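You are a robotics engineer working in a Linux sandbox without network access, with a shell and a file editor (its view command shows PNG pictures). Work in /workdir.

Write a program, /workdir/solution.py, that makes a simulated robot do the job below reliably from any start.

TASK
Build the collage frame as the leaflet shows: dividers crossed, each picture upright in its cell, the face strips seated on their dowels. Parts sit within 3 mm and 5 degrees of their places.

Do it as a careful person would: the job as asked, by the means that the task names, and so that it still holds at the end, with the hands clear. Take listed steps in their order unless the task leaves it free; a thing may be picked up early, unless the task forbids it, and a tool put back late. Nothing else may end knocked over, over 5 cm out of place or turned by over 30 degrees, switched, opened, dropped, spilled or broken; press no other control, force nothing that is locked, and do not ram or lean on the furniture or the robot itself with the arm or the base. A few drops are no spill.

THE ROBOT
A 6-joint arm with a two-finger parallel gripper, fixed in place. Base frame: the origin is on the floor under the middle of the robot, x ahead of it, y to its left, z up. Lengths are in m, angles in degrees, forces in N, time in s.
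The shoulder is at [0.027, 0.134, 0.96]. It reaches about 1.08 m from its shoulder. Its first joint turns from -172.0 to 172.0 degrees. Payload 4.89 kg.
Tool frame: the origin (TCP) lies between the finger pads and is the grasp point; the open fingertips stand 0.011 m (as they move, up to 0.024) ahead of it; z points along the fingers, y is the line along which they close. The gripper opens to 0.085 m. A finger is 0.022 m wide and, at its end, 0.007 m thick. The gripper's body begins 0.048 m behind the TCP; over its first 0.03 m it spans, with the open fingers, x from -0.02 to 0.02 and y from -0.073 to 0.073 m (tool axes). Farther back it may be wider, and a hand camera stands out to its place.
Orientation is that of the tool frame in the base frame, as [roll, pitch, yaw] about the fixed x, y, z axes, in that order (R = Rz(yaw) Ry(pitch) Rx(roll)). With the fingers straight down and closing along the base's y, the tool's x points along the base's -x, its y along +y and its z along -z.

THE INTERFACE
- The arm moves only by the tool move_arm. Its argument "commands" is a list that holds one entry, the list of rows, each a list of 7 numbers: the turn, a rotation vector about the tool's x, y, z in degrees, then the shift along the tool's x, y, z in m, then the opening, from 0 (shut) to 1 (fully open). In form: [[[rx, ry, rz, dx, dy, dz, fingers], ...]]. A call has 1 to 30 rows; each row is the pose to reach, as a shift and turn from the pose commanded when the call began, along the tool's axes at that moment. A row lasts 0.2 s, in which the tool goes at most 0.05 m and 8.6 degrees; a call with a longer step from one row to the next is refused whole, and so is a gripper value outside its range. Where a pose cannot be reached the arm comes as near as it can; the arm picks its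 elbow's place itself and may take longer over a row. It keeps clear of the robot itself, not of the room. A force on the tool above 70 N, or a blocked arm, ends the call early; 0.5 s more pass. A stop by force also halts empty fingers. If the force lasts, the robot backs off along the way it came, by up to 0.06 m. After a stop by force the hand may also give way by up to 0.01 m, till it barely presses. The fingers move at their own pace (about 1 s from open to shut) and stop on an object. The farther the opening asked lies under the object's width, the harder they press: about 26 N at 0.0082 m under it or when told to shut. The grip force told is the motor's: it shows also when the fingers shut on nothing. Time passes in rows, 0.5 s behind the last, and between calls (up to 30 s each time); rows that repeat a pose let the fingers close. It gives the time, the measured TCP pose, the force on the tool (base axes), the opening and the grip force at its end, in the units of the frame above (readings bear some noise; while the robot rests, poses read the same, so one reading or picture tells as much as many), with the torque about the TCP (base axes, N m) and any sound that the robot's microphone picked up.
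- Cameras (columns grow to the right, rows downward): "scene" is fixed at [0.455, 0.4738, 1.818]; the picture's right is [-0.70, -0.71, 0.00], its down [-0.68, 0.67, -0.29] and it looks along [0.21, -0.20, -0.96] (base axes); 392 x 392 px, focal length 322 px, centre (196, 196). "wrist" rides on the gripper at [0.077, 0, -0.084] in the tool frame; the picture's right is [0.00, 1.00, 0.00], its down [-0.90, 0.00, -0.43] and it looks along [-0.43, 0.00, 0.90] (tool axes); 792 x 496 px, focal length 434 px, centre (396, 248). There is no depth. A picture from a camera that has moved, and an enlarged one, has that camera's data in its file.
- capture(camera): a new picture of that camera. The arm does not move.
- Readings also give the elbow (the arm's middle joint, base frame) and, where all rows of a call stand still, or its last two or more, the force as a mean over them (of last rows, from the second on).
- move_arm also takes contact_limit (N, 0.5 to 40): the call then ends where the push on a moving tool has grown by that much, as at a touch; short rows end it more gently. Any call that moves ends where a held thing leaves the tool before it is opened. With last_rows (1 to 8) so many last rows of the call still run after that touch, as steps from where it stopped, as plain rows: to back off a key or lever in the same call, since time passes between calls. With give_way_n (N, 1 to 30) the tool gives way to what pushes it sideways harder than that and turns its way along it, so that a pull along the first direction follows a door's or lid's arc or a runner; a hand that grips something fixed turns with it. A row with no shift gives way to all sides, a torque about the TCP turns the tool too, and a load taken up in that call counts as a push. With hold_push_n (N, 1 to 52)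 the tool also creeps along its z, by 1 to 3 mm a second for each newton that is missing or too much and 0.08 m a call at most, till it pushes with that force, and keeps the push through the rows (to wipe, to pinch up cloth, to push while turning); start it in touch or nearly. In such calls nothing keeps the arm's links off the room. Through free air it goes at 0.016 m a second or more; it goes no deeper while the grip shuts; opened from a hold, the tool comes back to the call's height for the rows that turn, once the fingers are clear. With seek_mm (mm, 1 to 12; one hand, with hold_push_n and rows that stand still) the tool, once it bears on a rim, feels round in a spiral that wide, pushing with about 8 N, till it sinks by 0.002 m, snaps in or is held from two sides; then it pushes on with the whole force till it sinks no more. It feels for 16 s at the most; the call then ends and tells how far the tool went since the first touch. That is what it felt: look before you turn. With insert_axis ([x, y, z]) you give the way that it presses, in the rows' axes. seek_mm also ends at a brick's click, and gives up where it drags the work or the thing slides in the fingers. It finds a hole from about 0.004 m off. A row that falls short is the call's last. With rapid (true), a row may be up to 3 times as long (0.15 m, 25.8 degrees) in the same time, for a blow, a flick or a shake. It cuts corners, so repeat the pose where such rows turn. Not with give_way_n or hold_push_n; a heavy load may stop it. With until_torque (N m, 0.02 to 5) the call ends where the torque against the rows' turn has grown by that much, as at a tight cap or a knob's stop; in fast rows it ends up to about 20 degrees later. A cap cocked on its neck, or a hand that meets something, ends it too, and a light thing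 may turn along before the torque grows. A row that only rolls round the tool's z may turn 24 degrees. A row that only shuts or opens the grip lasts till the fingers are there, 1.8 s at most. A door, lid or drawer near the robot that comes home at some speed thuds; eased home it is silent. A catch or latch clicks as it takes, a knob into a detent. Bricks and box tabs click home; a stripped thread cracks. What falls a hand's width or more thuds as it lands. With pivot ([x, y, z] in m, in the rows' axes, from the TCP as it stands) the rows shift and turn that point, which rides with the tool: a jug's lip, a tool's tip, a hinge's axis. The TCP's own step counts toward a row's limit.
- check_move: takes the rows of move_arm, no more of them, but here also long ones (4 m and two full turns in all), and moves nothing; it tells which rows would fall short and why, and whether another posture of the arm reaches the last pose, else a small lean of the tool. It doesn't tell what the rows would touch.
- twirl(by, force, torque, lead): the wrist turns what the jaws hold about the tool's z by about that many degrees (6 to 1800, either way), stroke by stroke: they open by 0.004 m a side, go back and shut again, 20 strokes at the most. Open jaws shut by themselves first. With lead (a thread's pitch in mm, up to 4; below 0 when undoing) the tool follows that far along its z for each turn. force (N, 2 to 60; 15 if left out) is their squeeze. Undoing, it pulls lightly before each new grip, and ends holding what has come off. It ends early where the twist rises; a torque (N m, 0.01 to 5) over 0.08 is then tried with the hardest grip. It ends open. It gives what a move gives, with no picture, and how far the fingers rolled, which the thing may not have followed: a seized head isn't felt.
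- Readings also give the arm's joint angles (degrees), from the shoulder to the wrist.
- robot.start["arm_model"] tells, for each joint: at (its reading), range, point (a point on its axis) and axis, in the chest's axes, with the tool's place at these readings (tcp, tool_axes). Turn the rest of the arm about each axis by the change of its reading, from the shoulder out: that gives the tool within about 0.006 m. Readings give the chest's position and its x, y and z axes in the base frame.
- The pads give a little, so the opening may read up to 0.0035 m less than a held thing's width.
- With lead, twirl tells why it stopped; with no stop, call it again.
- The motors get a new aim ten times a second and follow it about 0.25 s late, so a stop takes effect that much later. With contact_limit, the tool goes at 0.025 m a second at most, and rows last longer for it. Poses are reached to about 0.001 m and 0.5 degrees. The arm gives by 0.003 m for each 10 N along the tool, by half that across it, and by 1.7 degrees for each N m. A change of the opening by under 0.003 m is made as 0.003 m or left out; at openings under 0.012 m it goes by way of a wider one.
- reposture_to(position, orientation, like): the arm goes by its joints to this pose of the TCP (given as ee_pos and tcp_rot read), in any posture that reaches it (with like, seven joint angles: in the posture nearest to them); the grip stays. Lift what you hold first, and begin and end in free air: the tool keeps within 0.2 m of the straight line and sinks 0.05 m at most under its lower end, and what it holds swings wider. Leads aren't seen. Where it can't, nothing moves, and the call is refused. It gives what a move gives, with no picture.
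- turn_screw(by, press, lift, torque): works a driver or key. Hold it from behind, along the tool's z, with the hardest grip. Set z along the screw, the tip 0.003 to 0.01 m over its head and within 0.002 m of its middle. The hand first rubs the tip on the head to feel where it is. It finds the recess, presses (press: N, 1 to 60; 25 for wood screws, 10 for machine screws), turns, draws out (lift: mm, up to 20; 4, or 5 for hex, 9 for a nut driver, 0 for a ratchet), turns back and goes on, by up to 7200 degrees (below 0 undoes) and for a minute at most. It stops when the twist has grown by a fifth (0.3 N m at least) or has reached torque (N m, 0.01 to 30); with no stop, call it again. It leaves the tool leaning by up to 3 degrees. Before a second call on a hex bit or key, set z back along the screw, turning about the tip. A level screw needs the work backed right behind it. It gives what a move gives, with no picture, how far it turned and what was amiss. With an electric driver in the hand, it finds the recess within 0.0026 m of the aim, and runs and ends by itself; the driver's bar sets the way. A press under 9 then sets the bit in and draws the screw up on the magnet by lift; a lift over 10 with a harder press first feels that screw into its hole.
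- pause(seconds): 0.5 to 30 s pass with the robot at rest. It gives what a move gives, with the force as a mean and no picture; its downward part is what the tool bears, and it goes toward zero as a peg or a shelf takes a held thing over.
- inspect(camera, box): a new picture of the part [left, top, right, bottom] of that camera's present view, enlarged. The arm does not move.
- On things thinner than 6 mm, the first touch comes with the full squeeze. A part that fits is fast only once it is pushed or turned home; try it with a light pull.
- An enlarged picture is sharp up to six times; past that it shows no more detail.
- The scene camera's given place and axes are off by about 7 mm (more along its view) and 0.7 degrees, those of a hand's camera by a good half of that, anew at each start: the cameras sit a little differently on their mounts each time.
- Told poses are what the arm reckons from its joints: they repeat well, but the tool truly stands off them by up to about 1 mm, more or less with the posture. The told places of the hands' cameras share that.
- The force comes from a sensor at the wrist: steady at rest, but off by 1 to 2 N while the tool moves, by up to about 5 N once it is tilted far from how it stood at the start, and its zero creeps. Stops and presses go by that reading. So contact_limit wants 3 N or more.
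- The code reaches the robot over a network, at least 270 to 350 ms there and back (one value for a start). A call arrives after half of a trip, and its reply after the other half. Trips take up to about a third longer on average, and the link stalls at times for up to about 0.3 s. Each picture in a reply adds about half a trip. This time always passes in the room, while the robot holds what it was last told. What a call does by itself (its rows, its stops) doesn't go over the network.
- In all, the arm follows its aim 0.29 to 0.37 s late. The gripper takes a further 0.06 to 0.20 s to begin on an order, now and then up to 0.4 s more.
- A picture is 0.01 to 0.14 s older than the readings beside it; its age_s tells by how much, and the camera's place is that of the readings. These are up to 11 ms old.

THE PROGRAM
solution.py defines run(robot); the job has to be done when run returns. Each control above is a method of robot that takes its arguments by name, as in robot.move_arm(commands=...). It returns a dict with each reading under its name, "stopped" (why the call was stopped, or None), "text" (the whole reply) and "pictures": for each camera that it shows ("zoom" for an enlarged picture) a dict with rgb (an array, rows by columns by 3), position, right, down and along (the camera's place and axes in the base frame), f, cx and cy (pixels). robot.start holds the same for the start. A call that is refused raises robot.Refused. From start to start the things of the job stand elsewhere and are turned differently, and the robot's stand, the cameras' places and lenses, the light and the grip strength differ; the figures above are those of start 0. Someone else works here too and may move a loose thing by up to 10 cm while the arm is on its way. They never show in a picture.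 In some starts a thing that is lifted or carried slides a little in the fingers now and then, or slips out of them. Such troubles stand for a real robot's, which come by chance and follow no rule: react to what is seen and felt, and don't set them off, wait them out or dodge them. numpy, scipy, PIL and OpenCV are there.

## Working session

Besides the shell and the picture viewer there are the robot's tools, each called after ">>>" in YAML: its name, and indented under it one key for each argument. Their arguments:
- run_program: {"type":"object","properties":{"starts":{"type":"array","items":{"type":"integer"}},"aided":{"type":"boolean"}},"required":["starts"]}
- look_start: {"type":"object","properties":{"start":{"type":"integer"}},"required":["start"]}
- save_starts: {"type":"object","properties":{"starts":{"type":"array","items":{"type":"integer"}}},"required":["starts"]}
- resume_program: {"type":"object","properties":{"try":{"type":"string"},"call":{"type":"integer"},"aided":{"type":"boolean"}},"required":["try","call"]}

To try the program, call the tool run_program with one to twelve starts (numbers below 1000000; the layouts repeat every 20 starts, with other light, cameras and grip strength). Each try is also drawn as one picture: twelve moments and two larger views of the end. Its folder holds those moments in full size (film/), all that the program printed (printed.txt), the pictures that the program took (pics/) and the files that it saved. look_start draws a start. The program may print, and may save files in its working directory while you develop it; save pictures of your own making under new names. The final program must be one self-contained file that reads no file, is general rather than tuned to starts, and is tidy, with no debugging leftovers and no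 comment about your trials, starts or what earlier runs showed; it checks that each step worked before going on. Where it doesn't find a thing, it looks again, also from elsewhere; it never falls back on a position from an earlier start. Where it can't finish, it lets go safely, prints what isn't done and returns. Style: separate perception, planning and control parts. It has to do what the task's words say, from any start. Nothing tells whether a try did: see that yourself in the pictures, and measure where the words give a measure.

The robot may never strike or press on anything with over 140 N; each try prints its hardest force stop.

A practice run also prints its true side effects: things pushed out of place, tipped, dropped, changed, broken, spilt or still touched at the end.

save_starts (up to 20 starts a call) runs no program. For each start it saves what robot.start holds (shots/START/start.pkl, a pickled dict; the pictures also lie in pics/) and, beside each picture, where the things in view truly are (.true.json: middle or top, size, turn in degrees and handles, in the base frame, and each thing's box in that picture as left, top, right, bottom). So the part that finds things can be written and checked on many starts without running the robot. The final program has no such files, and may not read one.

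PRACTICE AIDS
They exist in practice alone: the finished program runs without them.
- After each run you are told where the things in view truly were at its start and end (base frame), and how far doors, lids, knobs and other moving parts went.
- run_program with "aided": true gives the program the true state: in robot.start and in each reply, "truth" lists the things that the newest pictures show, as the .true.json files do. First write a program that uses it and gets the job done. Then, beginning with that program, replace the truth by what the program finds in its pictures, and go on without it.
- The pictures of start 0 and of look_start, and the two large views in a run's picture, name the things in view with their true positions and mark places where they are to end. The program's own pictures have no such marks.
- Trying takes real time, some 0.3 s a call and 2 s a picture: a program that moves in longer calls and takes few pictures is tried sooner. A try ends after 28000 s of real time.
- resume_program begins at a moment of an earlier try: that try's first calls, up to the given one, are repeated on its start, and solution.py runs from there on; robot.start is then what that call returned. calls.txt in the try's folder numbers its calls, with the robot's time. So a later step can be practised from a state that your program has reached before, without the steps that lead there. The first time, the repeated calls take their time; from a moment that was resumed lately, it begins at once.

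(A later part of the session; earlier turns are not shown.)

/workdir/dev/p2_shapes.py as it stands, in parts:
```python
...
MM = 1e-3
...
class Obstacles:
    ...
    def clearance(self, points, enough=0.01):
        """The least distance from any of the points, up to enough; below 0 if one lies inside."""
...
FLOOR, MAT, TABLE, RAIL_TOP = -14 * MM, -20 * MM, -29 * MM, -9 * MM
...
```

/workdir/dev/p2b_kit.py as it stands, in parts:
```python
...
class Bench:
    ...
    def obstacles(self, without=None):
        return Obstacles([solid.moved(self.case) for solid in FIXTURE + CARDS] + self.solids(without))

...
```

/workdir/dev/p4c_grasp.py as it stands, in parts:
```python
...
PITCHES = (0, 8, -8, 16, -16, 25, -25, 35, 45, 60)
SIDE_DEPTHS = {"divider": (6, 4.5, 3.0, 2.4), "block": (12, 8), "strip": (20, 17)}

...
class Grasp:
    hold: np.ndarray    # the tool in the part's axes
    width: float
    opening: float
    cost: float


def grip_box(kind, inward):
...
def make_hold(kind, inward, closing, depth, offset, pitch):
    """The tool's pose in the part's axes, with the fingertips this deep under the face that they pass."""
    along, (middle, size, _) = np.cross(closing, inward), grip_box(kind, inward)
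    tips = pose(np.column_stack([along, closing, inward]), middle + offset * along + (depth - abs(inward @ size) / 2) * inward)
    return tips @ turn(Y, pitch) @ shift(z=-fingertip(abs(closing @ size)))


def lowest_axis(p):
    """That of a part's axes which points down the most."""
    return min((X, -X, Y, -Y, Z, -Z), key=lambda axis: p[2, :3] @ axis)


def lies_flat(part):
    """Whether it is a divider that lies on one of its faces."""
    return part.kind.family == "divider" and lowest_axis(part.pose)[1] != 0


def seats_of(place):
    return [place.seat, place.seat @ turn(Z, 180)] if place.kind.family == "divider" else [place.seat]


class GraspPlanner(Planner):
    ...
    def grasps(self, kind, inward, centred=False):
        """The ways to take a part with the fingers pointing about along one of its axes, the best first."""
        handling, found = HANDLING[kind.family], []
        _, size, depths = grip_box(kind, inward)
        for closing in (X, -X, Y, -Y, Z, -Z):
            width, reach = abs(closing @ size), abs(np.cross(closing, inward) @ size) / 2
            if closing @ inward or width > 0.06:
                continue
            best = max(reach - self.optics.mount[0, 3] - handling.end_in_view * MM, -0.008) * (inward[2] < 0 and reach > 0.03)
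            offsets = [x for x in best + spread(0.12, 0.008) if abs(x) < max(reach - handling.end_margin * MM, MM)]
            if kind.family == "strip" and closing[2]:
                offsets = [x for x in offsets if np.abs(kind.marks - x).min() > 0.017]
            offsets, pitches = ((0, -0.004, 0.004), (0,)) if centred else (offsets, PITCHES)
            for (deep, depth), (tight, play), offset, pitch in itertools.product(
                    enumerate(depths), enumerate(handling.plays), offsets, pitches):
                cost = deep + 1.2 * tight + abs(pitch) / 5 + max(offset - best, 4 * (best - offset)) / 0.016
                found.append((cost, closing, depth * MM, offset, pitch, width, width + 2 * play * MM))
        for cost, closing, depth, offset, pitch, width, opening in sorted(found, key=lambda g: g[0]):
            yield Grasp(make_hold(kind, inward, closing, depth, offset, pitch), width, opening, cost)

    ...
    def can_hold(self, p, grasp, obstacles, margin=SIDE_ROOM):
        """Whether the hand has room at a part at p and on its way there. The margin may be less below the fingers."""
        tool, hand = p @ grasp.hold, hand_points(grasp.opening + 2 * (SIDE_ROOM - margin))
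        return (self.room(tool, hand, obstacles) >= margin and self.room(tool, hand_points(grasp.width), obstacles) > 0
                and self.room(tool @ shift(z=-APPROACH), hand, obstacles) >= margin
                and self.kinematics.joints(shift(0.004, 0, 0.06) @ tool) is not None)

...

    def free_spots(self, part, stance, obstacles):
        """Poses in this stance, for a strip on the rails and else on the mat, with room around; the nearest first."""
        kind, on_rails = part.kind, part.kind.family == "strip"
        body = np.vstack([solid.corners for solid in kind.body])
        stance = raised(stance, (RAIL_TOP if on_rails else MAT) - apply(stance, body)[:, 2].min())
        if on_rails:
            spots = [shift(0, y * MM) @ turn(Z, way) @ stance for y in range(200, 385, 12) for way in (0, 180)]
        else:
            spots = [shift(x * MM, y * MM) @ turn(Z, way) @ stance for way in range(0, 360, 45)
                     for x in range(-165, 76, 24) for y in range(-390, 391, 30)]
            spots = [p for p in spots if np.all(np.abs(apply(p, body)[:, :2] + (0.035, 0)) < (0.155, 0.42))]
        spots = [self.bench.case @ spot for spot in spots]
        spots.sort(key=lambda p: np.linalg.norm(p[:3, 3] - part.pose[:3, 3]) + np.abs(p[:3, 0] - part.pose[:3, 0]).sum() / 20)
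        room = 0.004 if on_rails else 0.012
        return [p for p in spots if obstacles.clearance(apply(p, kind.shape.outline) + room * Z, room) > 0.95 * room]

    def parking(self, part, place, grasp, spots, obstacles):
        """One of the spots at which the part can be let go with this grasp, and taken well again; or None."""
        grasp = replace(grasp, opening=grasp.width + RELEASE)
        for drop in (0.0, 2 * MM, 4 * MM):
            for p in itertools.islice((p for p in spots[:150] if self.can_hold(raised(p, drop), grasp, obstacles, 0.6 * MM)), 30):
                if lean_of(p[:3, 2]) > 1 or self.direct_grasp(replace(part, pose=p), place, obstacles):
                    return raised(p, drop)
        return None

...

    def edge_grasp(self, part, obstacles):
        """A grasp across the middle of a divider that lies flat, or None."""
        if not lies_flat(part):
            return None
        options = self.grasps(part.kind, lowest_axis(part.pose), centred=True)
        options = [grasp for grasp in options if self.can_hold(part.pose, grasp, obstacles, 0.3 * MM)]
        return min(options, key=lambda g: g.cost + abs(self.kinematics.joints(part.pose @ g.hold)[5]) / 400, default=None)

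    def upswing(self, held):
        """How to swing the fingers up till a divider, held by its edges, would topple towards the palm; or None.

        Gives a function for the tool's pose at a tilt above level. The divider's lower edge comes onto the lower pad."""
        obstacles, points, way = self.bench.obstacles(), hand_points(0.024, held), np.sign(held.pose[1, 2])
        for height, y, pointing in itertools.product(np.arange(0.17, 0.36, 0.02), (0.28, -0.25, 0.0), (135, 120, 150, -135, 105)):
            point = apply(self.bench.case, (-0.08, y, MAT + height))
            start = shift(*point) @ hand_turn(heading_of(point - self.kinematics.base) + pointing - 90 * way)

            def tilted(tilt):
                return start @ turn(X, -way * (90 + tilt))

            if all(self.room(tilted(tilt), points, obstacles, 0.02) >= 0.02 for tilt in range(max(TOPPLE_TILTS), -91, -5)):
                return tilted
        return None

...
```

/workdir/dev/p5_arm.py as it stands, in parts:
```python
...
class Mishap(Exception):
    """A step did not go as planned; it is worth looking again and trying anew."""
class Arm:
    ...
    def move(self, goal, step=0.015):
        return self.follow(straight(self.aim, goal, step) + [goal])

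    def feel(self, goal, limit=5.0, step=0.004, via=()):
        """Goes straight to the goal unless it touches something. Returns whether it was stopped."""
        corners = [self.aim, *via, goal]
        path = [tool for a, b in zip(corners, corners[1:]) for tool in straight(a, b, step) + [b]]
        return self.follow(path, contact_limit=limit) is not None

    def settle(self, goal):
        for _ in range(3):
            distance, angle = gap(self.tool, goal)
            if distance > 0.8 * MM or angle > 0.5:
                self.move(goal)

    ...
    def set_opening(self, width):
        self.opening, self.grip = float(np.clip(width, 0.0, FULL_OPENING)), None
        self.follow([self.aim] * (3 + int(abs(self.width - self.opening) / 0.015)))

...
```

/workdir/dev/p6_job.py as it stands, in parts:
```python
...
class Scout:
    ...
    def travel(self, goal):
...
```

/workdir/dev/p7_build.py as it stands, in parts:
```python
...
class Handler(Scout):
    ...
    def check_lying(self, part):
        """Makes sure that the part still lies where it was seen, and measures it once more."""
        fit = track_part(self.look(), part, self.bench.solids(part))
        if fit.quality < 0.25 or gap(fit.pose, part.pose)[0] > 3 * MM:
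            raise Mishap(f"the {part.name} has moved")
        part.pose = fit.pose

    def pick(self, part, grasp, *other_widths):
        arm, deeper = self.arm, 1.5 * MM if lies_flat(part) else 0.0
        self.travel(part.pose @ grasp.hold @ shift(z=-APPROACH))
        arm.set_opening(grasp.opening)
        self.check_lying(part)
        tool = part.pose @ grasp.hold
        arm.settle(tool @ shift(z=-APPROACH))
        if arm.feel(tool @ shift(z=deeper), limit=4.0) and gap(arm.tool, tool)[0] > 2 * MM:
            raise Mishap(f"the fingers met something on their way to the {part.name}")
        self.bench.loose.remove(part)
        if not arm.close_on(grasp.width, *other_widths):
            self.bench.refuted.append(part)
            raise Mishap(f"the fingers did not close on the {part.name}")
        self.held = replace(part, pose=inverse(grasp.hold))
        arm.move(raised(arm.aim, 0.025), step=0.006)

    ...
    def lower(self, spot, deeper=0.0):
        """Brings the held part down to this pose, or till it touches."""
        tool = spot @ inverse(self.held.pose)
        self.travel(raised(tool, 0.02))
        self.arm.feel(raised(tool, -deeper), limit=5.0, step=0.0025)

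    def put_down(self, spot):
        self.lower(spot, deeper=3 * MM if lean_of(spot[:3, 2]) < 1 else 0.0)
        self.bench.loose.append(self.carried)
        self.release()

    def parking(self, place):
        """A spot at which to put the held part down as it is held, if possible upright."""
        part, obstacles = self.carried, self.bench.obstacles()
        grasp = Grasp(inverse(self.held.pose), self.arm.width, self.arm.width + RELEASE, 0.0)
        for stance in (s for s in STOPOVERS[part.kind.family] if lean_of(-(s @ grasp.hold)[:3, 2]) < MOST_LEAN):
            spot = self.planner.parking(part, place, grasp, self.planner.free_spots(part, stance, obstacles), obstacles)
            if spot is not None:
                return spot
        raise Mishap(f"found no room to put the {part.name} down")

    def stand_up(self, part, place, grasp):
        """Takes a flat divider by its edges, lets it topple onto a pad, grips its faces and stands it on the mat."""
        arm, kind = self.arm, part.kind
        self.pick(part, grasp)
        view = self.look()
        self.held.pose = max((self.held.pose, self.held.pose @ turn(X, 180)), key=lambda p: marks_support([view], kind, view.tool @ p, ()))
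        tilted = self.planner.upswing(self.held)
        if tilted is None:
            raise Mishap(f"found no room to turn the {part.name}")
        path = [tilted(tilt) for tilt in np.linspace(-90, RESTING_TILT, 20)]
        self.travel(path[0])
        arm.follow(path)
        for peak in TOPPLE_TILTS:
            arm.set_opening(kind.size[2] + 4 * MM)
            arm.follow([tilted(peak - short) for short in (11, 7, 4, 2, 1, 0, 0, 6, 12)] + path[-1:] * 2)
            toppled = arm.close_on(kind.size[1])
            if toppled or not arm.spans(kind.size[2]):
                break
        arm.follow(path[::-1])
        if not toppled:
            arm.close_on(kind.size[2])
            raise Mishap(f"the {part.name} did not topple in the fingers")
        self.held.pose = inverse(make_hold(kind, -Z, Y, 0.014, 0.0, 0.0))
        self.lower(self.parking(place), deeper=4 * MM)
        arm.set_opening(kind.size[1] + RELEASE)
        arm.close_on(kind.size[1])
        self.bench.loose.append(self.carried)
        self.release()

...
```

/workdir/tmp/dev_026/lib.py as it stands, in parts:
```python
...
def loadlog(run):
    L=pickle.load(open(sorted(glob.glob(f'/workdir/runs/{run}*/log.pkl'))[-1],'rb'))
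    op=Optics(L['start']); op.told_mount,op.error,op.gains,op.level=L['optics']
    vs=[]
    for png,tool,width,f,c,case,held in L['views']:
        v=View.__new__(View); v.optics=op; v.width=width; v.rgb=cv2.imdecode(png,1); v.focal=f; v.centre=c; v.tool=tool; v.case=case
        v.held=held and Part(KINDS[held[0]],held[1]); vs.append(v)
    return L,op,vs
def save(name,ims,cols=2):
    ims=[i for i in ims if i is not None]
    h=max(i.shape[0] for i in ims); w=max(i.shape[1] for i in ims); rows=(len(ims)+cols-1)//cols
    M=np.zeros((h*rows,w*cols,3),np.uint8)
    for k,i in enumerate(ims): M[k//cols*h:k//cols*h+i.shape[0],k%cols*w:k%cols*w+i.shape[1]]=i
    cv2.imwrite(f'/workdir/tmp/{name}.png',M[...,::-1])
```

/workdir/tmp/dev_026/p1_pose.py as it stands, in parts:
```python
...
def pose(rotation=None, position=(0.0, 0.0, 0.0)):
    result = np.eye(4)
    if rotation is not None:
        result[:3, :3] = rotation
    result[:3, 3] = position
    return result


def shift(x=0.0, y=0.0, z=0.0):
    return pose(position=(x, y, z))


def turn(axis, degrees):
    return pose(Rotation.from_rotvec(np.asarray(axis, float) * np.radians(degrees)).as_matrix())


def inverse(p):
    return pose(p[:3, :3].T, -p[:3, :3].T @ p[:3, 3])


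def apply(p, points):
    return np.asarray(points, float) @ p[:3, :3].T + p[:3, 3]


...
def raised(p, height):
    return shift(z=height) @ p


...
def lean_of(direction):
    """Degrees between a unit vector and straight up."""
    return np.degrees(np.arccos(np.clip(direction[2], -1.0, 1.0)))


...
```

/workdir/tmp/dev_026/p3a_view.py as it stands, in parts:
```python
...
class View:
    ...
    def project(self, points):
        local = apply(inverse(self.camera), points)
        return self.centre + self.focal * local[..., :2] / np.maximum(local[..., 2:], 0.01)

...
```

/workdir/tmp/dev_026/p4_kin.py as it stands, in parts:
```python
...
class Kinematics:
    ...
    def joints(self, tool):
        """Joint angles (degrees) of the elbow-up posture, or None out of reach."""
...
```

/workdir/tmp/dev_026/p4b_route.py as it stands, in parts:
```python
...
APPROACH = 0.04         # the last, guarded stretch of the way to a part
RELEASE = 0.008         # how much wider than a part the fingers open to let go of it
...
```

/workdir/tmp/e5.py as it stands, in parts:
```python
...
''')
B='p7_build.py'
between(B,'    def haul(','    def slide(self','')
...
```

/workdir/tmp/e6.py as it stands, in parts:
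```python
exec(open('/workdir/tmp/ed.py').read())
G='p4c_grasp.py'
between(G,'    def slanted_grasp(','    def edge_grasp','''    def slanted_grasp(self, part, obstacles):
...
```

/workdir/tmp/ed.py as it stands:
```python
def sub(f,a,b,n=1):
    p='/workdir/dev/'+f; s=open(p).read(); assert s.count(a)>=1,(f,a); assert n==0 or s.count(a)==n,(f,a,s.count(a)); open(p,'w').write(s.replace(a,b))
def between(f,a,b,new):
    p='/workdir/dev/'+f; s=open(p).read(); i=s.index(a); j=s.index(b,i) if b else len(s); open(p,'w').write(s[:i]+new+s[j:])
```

>>> resume_program:
  try: "026_start38"
  call: 247
  aided: true

```text
start 38: the program ran to its end; ended at 570 s after 15 calls; force stops 1, the hardest at 70 N; side effects: none; picture: runs/027_start38/film.png
truly, at the start (base frame, m): long divider middle [0.575, 0.218, 0.756], turned -90.0 degrees; long divider middle [0.498, 0.115, 0.742], turned 96.0 degrees; short divider middle [0.565, 0.498, 0.756], turned -90.0 degrees; short divider middle [0.521, 0.328, 0.756], turned -119.0 degrees; picture block middle [0.695, -0.177, 0.758], turned 88.0 degrees; picture block middle [0.774, 0.05, 0.758], turned -7.0 degrees; picture block middle [0.611, -0.063, 0.758], turned 62.0 degrees; picture block middle [0.857, -0.041, 0.756], turned -61.0 degrees; picture block middle [0.519, -0.178, 0.758], turned -93.0 degrees; picture block middle [0.531, -0.07, 0.758], turned -14.0 degrees; picture block middle [0.761, -0.102, 0.758], turned -173.0 degrees; picture block middle [0.627, 0.022, 0.758], turned -179.0 degrees; picture block middle [0.851, -0.149, 0.757], turned -144.0 degrees; long face strip middle [0.715, 0.406, 0.764], turned 0.0 degrees; short face strip middle [0.715, 0.474, 0.764], turned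 0.0 degrees; long face strip middle [0.79, 0.663, 0.76], turned -153.0 degrees
truly, at the end (base frame, m): long divider middle [0.74, 0.218, 0.762], turned 90.0 degrees; long divider middle [0.61, 0.009, 0.769], turned 26.0 degrees; short divider middle [0.565, 0.498, 0.756], turned -90.0 degrees; short divider middle [0.521, 0.328, 0.756], turned -119.0 degrees; picture block middle [0.695, -0.177, 0.758], turned 88.0 degrees; picture block middle [0.774, 0.05, 0.758], turned -7.0 degrees; picture block middle [0.611, -0.063, 0.758], turned 62.0 degrees; picture block middle [0.857, -0.041, 0.756], turned -62.0 degrees; picture block middle [0.519, -0.178, 0.758], turned -93.0 degrees; picture block middle [0.761, -0.102, 0.758], turned -173.0 degrees; picture block middle [0.627, 0.022, 0.758], turned -179.0 degrees; picture block middle [0.852, -0.149, 0.757], turned -144.0 degrees; long face strip middle [0.715, 0.406, 0.764], turned 0.0 degrees; short face strip middle [0.715, 0.474, 0.764], turned 0.0 degrees; long face strip middle [0.79, 0.663, 0.76], turned -153.0 degrees; short face strip middle [0.715, 0.542, 0.764], turned 0.0 degrees
rest 0.0139 [(array([-4.1, -0.7, 24.6]), 3)] 7.3 [ 0.    -0.992]
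open 0.0175 [] 7.2 [-0.    -0.992]
on 0.0175 [] 10.7 [ 0.003 -0.983]
on 0.0175 [] 13.8 [-0.002 -0.971]
on 0.0175 [] 15.7 [-0.005 -0.963]
on 0.0175 [] 17.7 [-0.002 -0.953]
back 0.0175 [] 7.0 [ 0.    -0.993]
shut 0.0 [] 7.0 [ 0.    -0.993]
```

```bash
cd /workdir; cat > tmp/e7.py <<'EOF'
exec(open('/workdir/tmp/ed.py').read())
G='p4c_grasp.py'
sub(G,'"divider": (6, 4.5, 3.0, 2.4)','"divider": (6, 3)')
sub(G,'''    opening: float
    cost: float
''','''    opening: float
    cost: float = 0.0
    depth: float = np.inf
''')
sub(G,"yield Grasp(make_hold(kind, inward, closing, depth, offset, pitch), width, opening, cost)","yield Grasp(make_hold(kind, inward, closing, depth, offset, pitch), width, opening, cost, depth)")
between(G,'    def edge_grasp(','    def upswing','''    def edge_grasp(self, part, obstacles):
        """A grasp across the middle of a divider that lies flat, with the fingertips well past it; or None."""
        options = self.grasps(part.kind, lowest_axis(part.pose), centred=True) if lies_flat(part.kind, part.pose) else ()
        options = [grasp for grasp in options if grasp.depth > 5 * MM and self.can_hold(part.pose, grasp, obstacles)]
        return min(options, key=lambda g: g.cost + abs(self.kinematics.joints(part.pose @ g.hold)[5]) / 400, default=None)

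''')
between(G,'def lies_flat(','def seats_of','''def lies_flat(kind, p):
    """Whether it is a divider that lies on one of its faces."""
    return kind.family == "divider" and abs(p[2, 1]) > 0.8


''')
between(G,'    def free_spots(','    def parking','''    def free_spots(self, part, stance, obstacles):
        """Poses in this stance with room around, the nearest first.

        A strip goes on the rails, a flat divider across the case, where it can be gripped deeply, and all else on the mat."""
        kind, body = part.kind, np.vstack([solid.corners for solid in part.kind.body])
        stance, room = raised(stance, -apply(stance, body)[:, 2].min()), 0.004
        if kind.family == "strip":
            spots = [shift(0, y * MM, RAIL_TOP) @ turn(Z, way) @ stance for y in range(200, 385, 12) for way in (0, 180)]
        elif lies_flat(kind, stance):
            spots = [shift(0, y * MM) @ turn(Z, way) @ stance for y in (0, 61, -61) for way in (0, 180)]
        else:
            spots = [shift(x * MM, y * MM, MAT) @ turn(Z, way) @ stance for way in range(0, 360, 45)
                     for x in range(-165, 76, 24) for y in range(-390, 391, 30)]
            spots, room = [p for p in spots if np.all(np.abs(apply(p, body)[:, :2] + (0.035, 0)) < (0.155, 0.42))], 0.012
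        spots = [self.bench.case @ spot for spot in spots]
        spots.sort(key=lambda p: np.linalg.norm(p[:3, 3] - part.pose[:3, 3]) + np.abs(p[:3, 0] - part.pose[:3, 0]).sum() / 20)
        return [p for p in spots if obstacles.clearance(apply(p, kind.shape.outline) + room * Z, room) > 0.95 * room]

''')
B='p7_build.py'
between(B,'    def pick(self','        self.bench.loose.remove(part)','''    def pick(self, part, grasp, *other_widths):
        arm = self.arm
        self.travel(part.pose @ grasp.hold @ shift(z=-APPROACH))
        arm.set_opening(grasp.opening)
        self.check_lying(part)
        tool, deeper = part.pose @ grasp.hold, 3 * MM if grasp.depth < 4 * MM else 0.0
        arm.settle(tool @ shift(z=-APPROACH))
        if arm.feel(tool @ shift(z=deeper), limit=4.0):
            if (inverse(tool) @ arm.tool)[2, 3] < -2 * MM:
                raise Mishap(f"the fingers met something on their way to the {part.name}")
            arm.move(raised(arm.aim, MM))
''')
sub(B,'''        self.lower(self.parking(place), deeper=4 * MM)
''','''        self.lower(self.parking(place), deeper=5 * MM)
        arm.move(raised(arm.aim, MM))
''')
sub(B,"self.arm.width + RELEASE, 0.0)","self.arm.width + RELEASE)")
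sub(B,"self.lower(spot, deeper=3 * MM if lean_of(spot[:3, 2]) < 1 else 0.0)","self.lower(spot, deeper=3 * MM if np.abs(spot[2, :3]).max() > 0.999 else 0.0)")
EOF
python3 tmp/e7.py; cat > tmp/t38.py <<'EOF'
exec(open('/workdir/dev/lib.py').read())
ims=[]
for run,n in (('026_start38',54),('026_start38',9),('026_start20',9),('026_start33',9)):
    L,op,vs=loadlog(run); v=vs[n]; im=cv2.resize(v.rgb,None,fx=2,fy=2)
    for x,z in ((-200,-20),(-242,-29)):
        for p in v.project(apply(v.case,[(x*MM,y*MM,z*MM) for y in range(-430,431,10)])): cv2.circle(im,tuple(((p+.5)*2).astype(int)),1,(255,0,0),-1)
    c=(v.project(apply(v.case,(-.22,-.1,-.02)))*2).astype(int); c=np.clip(c,(380,200),(1584-380,992-200)); ims.append(im[c[1]-200:c[1]+200,c[0]-380:c[0]+380])
save('a',ims,2)
EOF
python3 tmp/t38.py; cat tmp/find_new.txt
```

```text
10 n=16 rough=True med 0.9 minmerit [0.93, 0.92, 0.74] t 154 7
   MISSED picture block [0.57, -0.188, 0.758] 0
12 n=17 rough=True med 1.6 minmerit [0.96, 0.74, 0.77] t 161 7
15 n=17 rough=True med 1.5 minmerit [0.64, 0.87, 0.71] t 137 6
   long face strip m0.64 long face strip [0.82, 0.702, 0.756] tilt28 e[0.5 1.1 0.2] dyaw -0.5 dtilt -5.3
16 n=17 rough=True med 1.2 minmerit [0.97, 0.8, 0.72] t 134 8
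18 n=17 rough=True med 1.6 minmerit [0.98, 0.82, 0.75] t 120 6
19 n=17 rough=True med 1.5 minmerit [0.95, 0.92, 0.64] t 134 7
3 n=17 rough=True med 1.2 minmerit [0.88, 0.89, 0.67] t 112 9
11 n=17 rough=True med 0.9 minmerit [0.78, 0.89, 0.65] t 104 6
```

View /workdir/tmp/a.png

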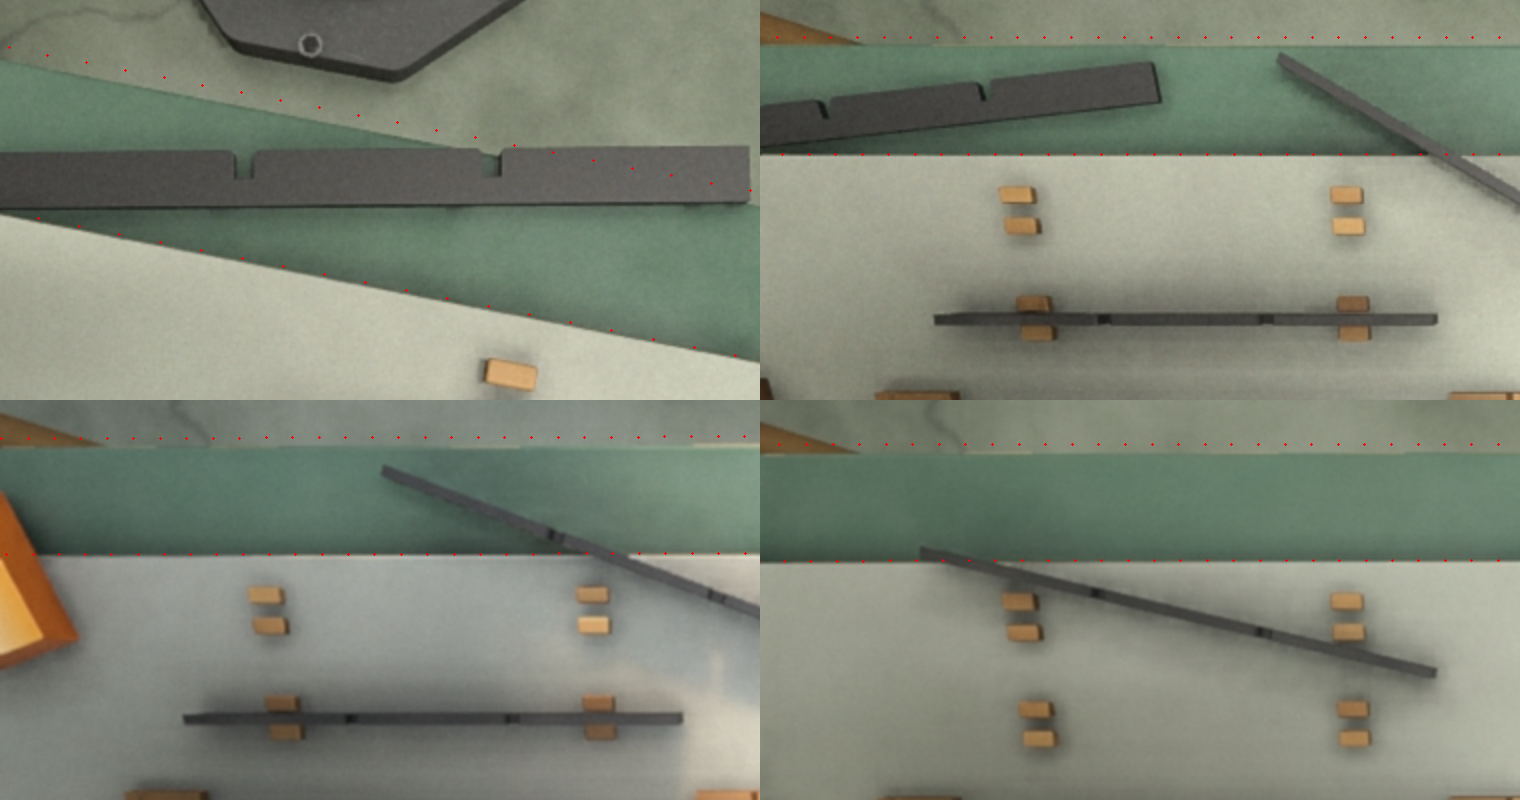

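```bash
cd /workdir && grep -n "TABLE_FRONT" dev/p*.py && wc -l dev/p*.py && cat tmp/ed.py
```

```text
dev/p2b_kit.py:69:TABLE_FRONT = -242 * MM
dev/p2b_kit.py:75:              box((-198, -168), (495, 665), (-40, -5)), box((TABLE_FRONT / MM, 600), (-900, 1200), (-200, -29))]
dev/p4c_grasp.py:230:            if (apply(inverse(self.bench.case), top + move)[0] < TABLE_FRONT + 0.014
    14 dev/p0_head.py
    76 dev/p1_pose.py
   221 dev/p2_shapes.py
   136 dev/p2b_kit.py
   205 dev/p3a_view.py
   154 dev/p3b_fit.py
   269 dev/p3c_find.py
    87 dev/p3d_track.py
    64 dev/p4_kin.py
    82 dev/p4b_route.py
   240 dev/p4c_grasp.py
    88 dev/p5_arm.py
   119 dev/p6_job.py
   305 dev/p7_build.py
  2060 total
def sub(f,a,b,n=1):
    p='/workdir/dev/'+f; s=open(p).read(); assert s.count(a)>=1,(f,a); assert n==0 or s.count(a)==n,(f,a,s.count(a)); open(p,'w').write(s.replace(a,b))
def between(f,a,b,new):
    p='/workdir/dev/'+f; s=open(p).read(); i=s.index(a); j=s.index(b,i) if b else len(s); open(p,'w').write(s[:i]+new+s[j:])
```

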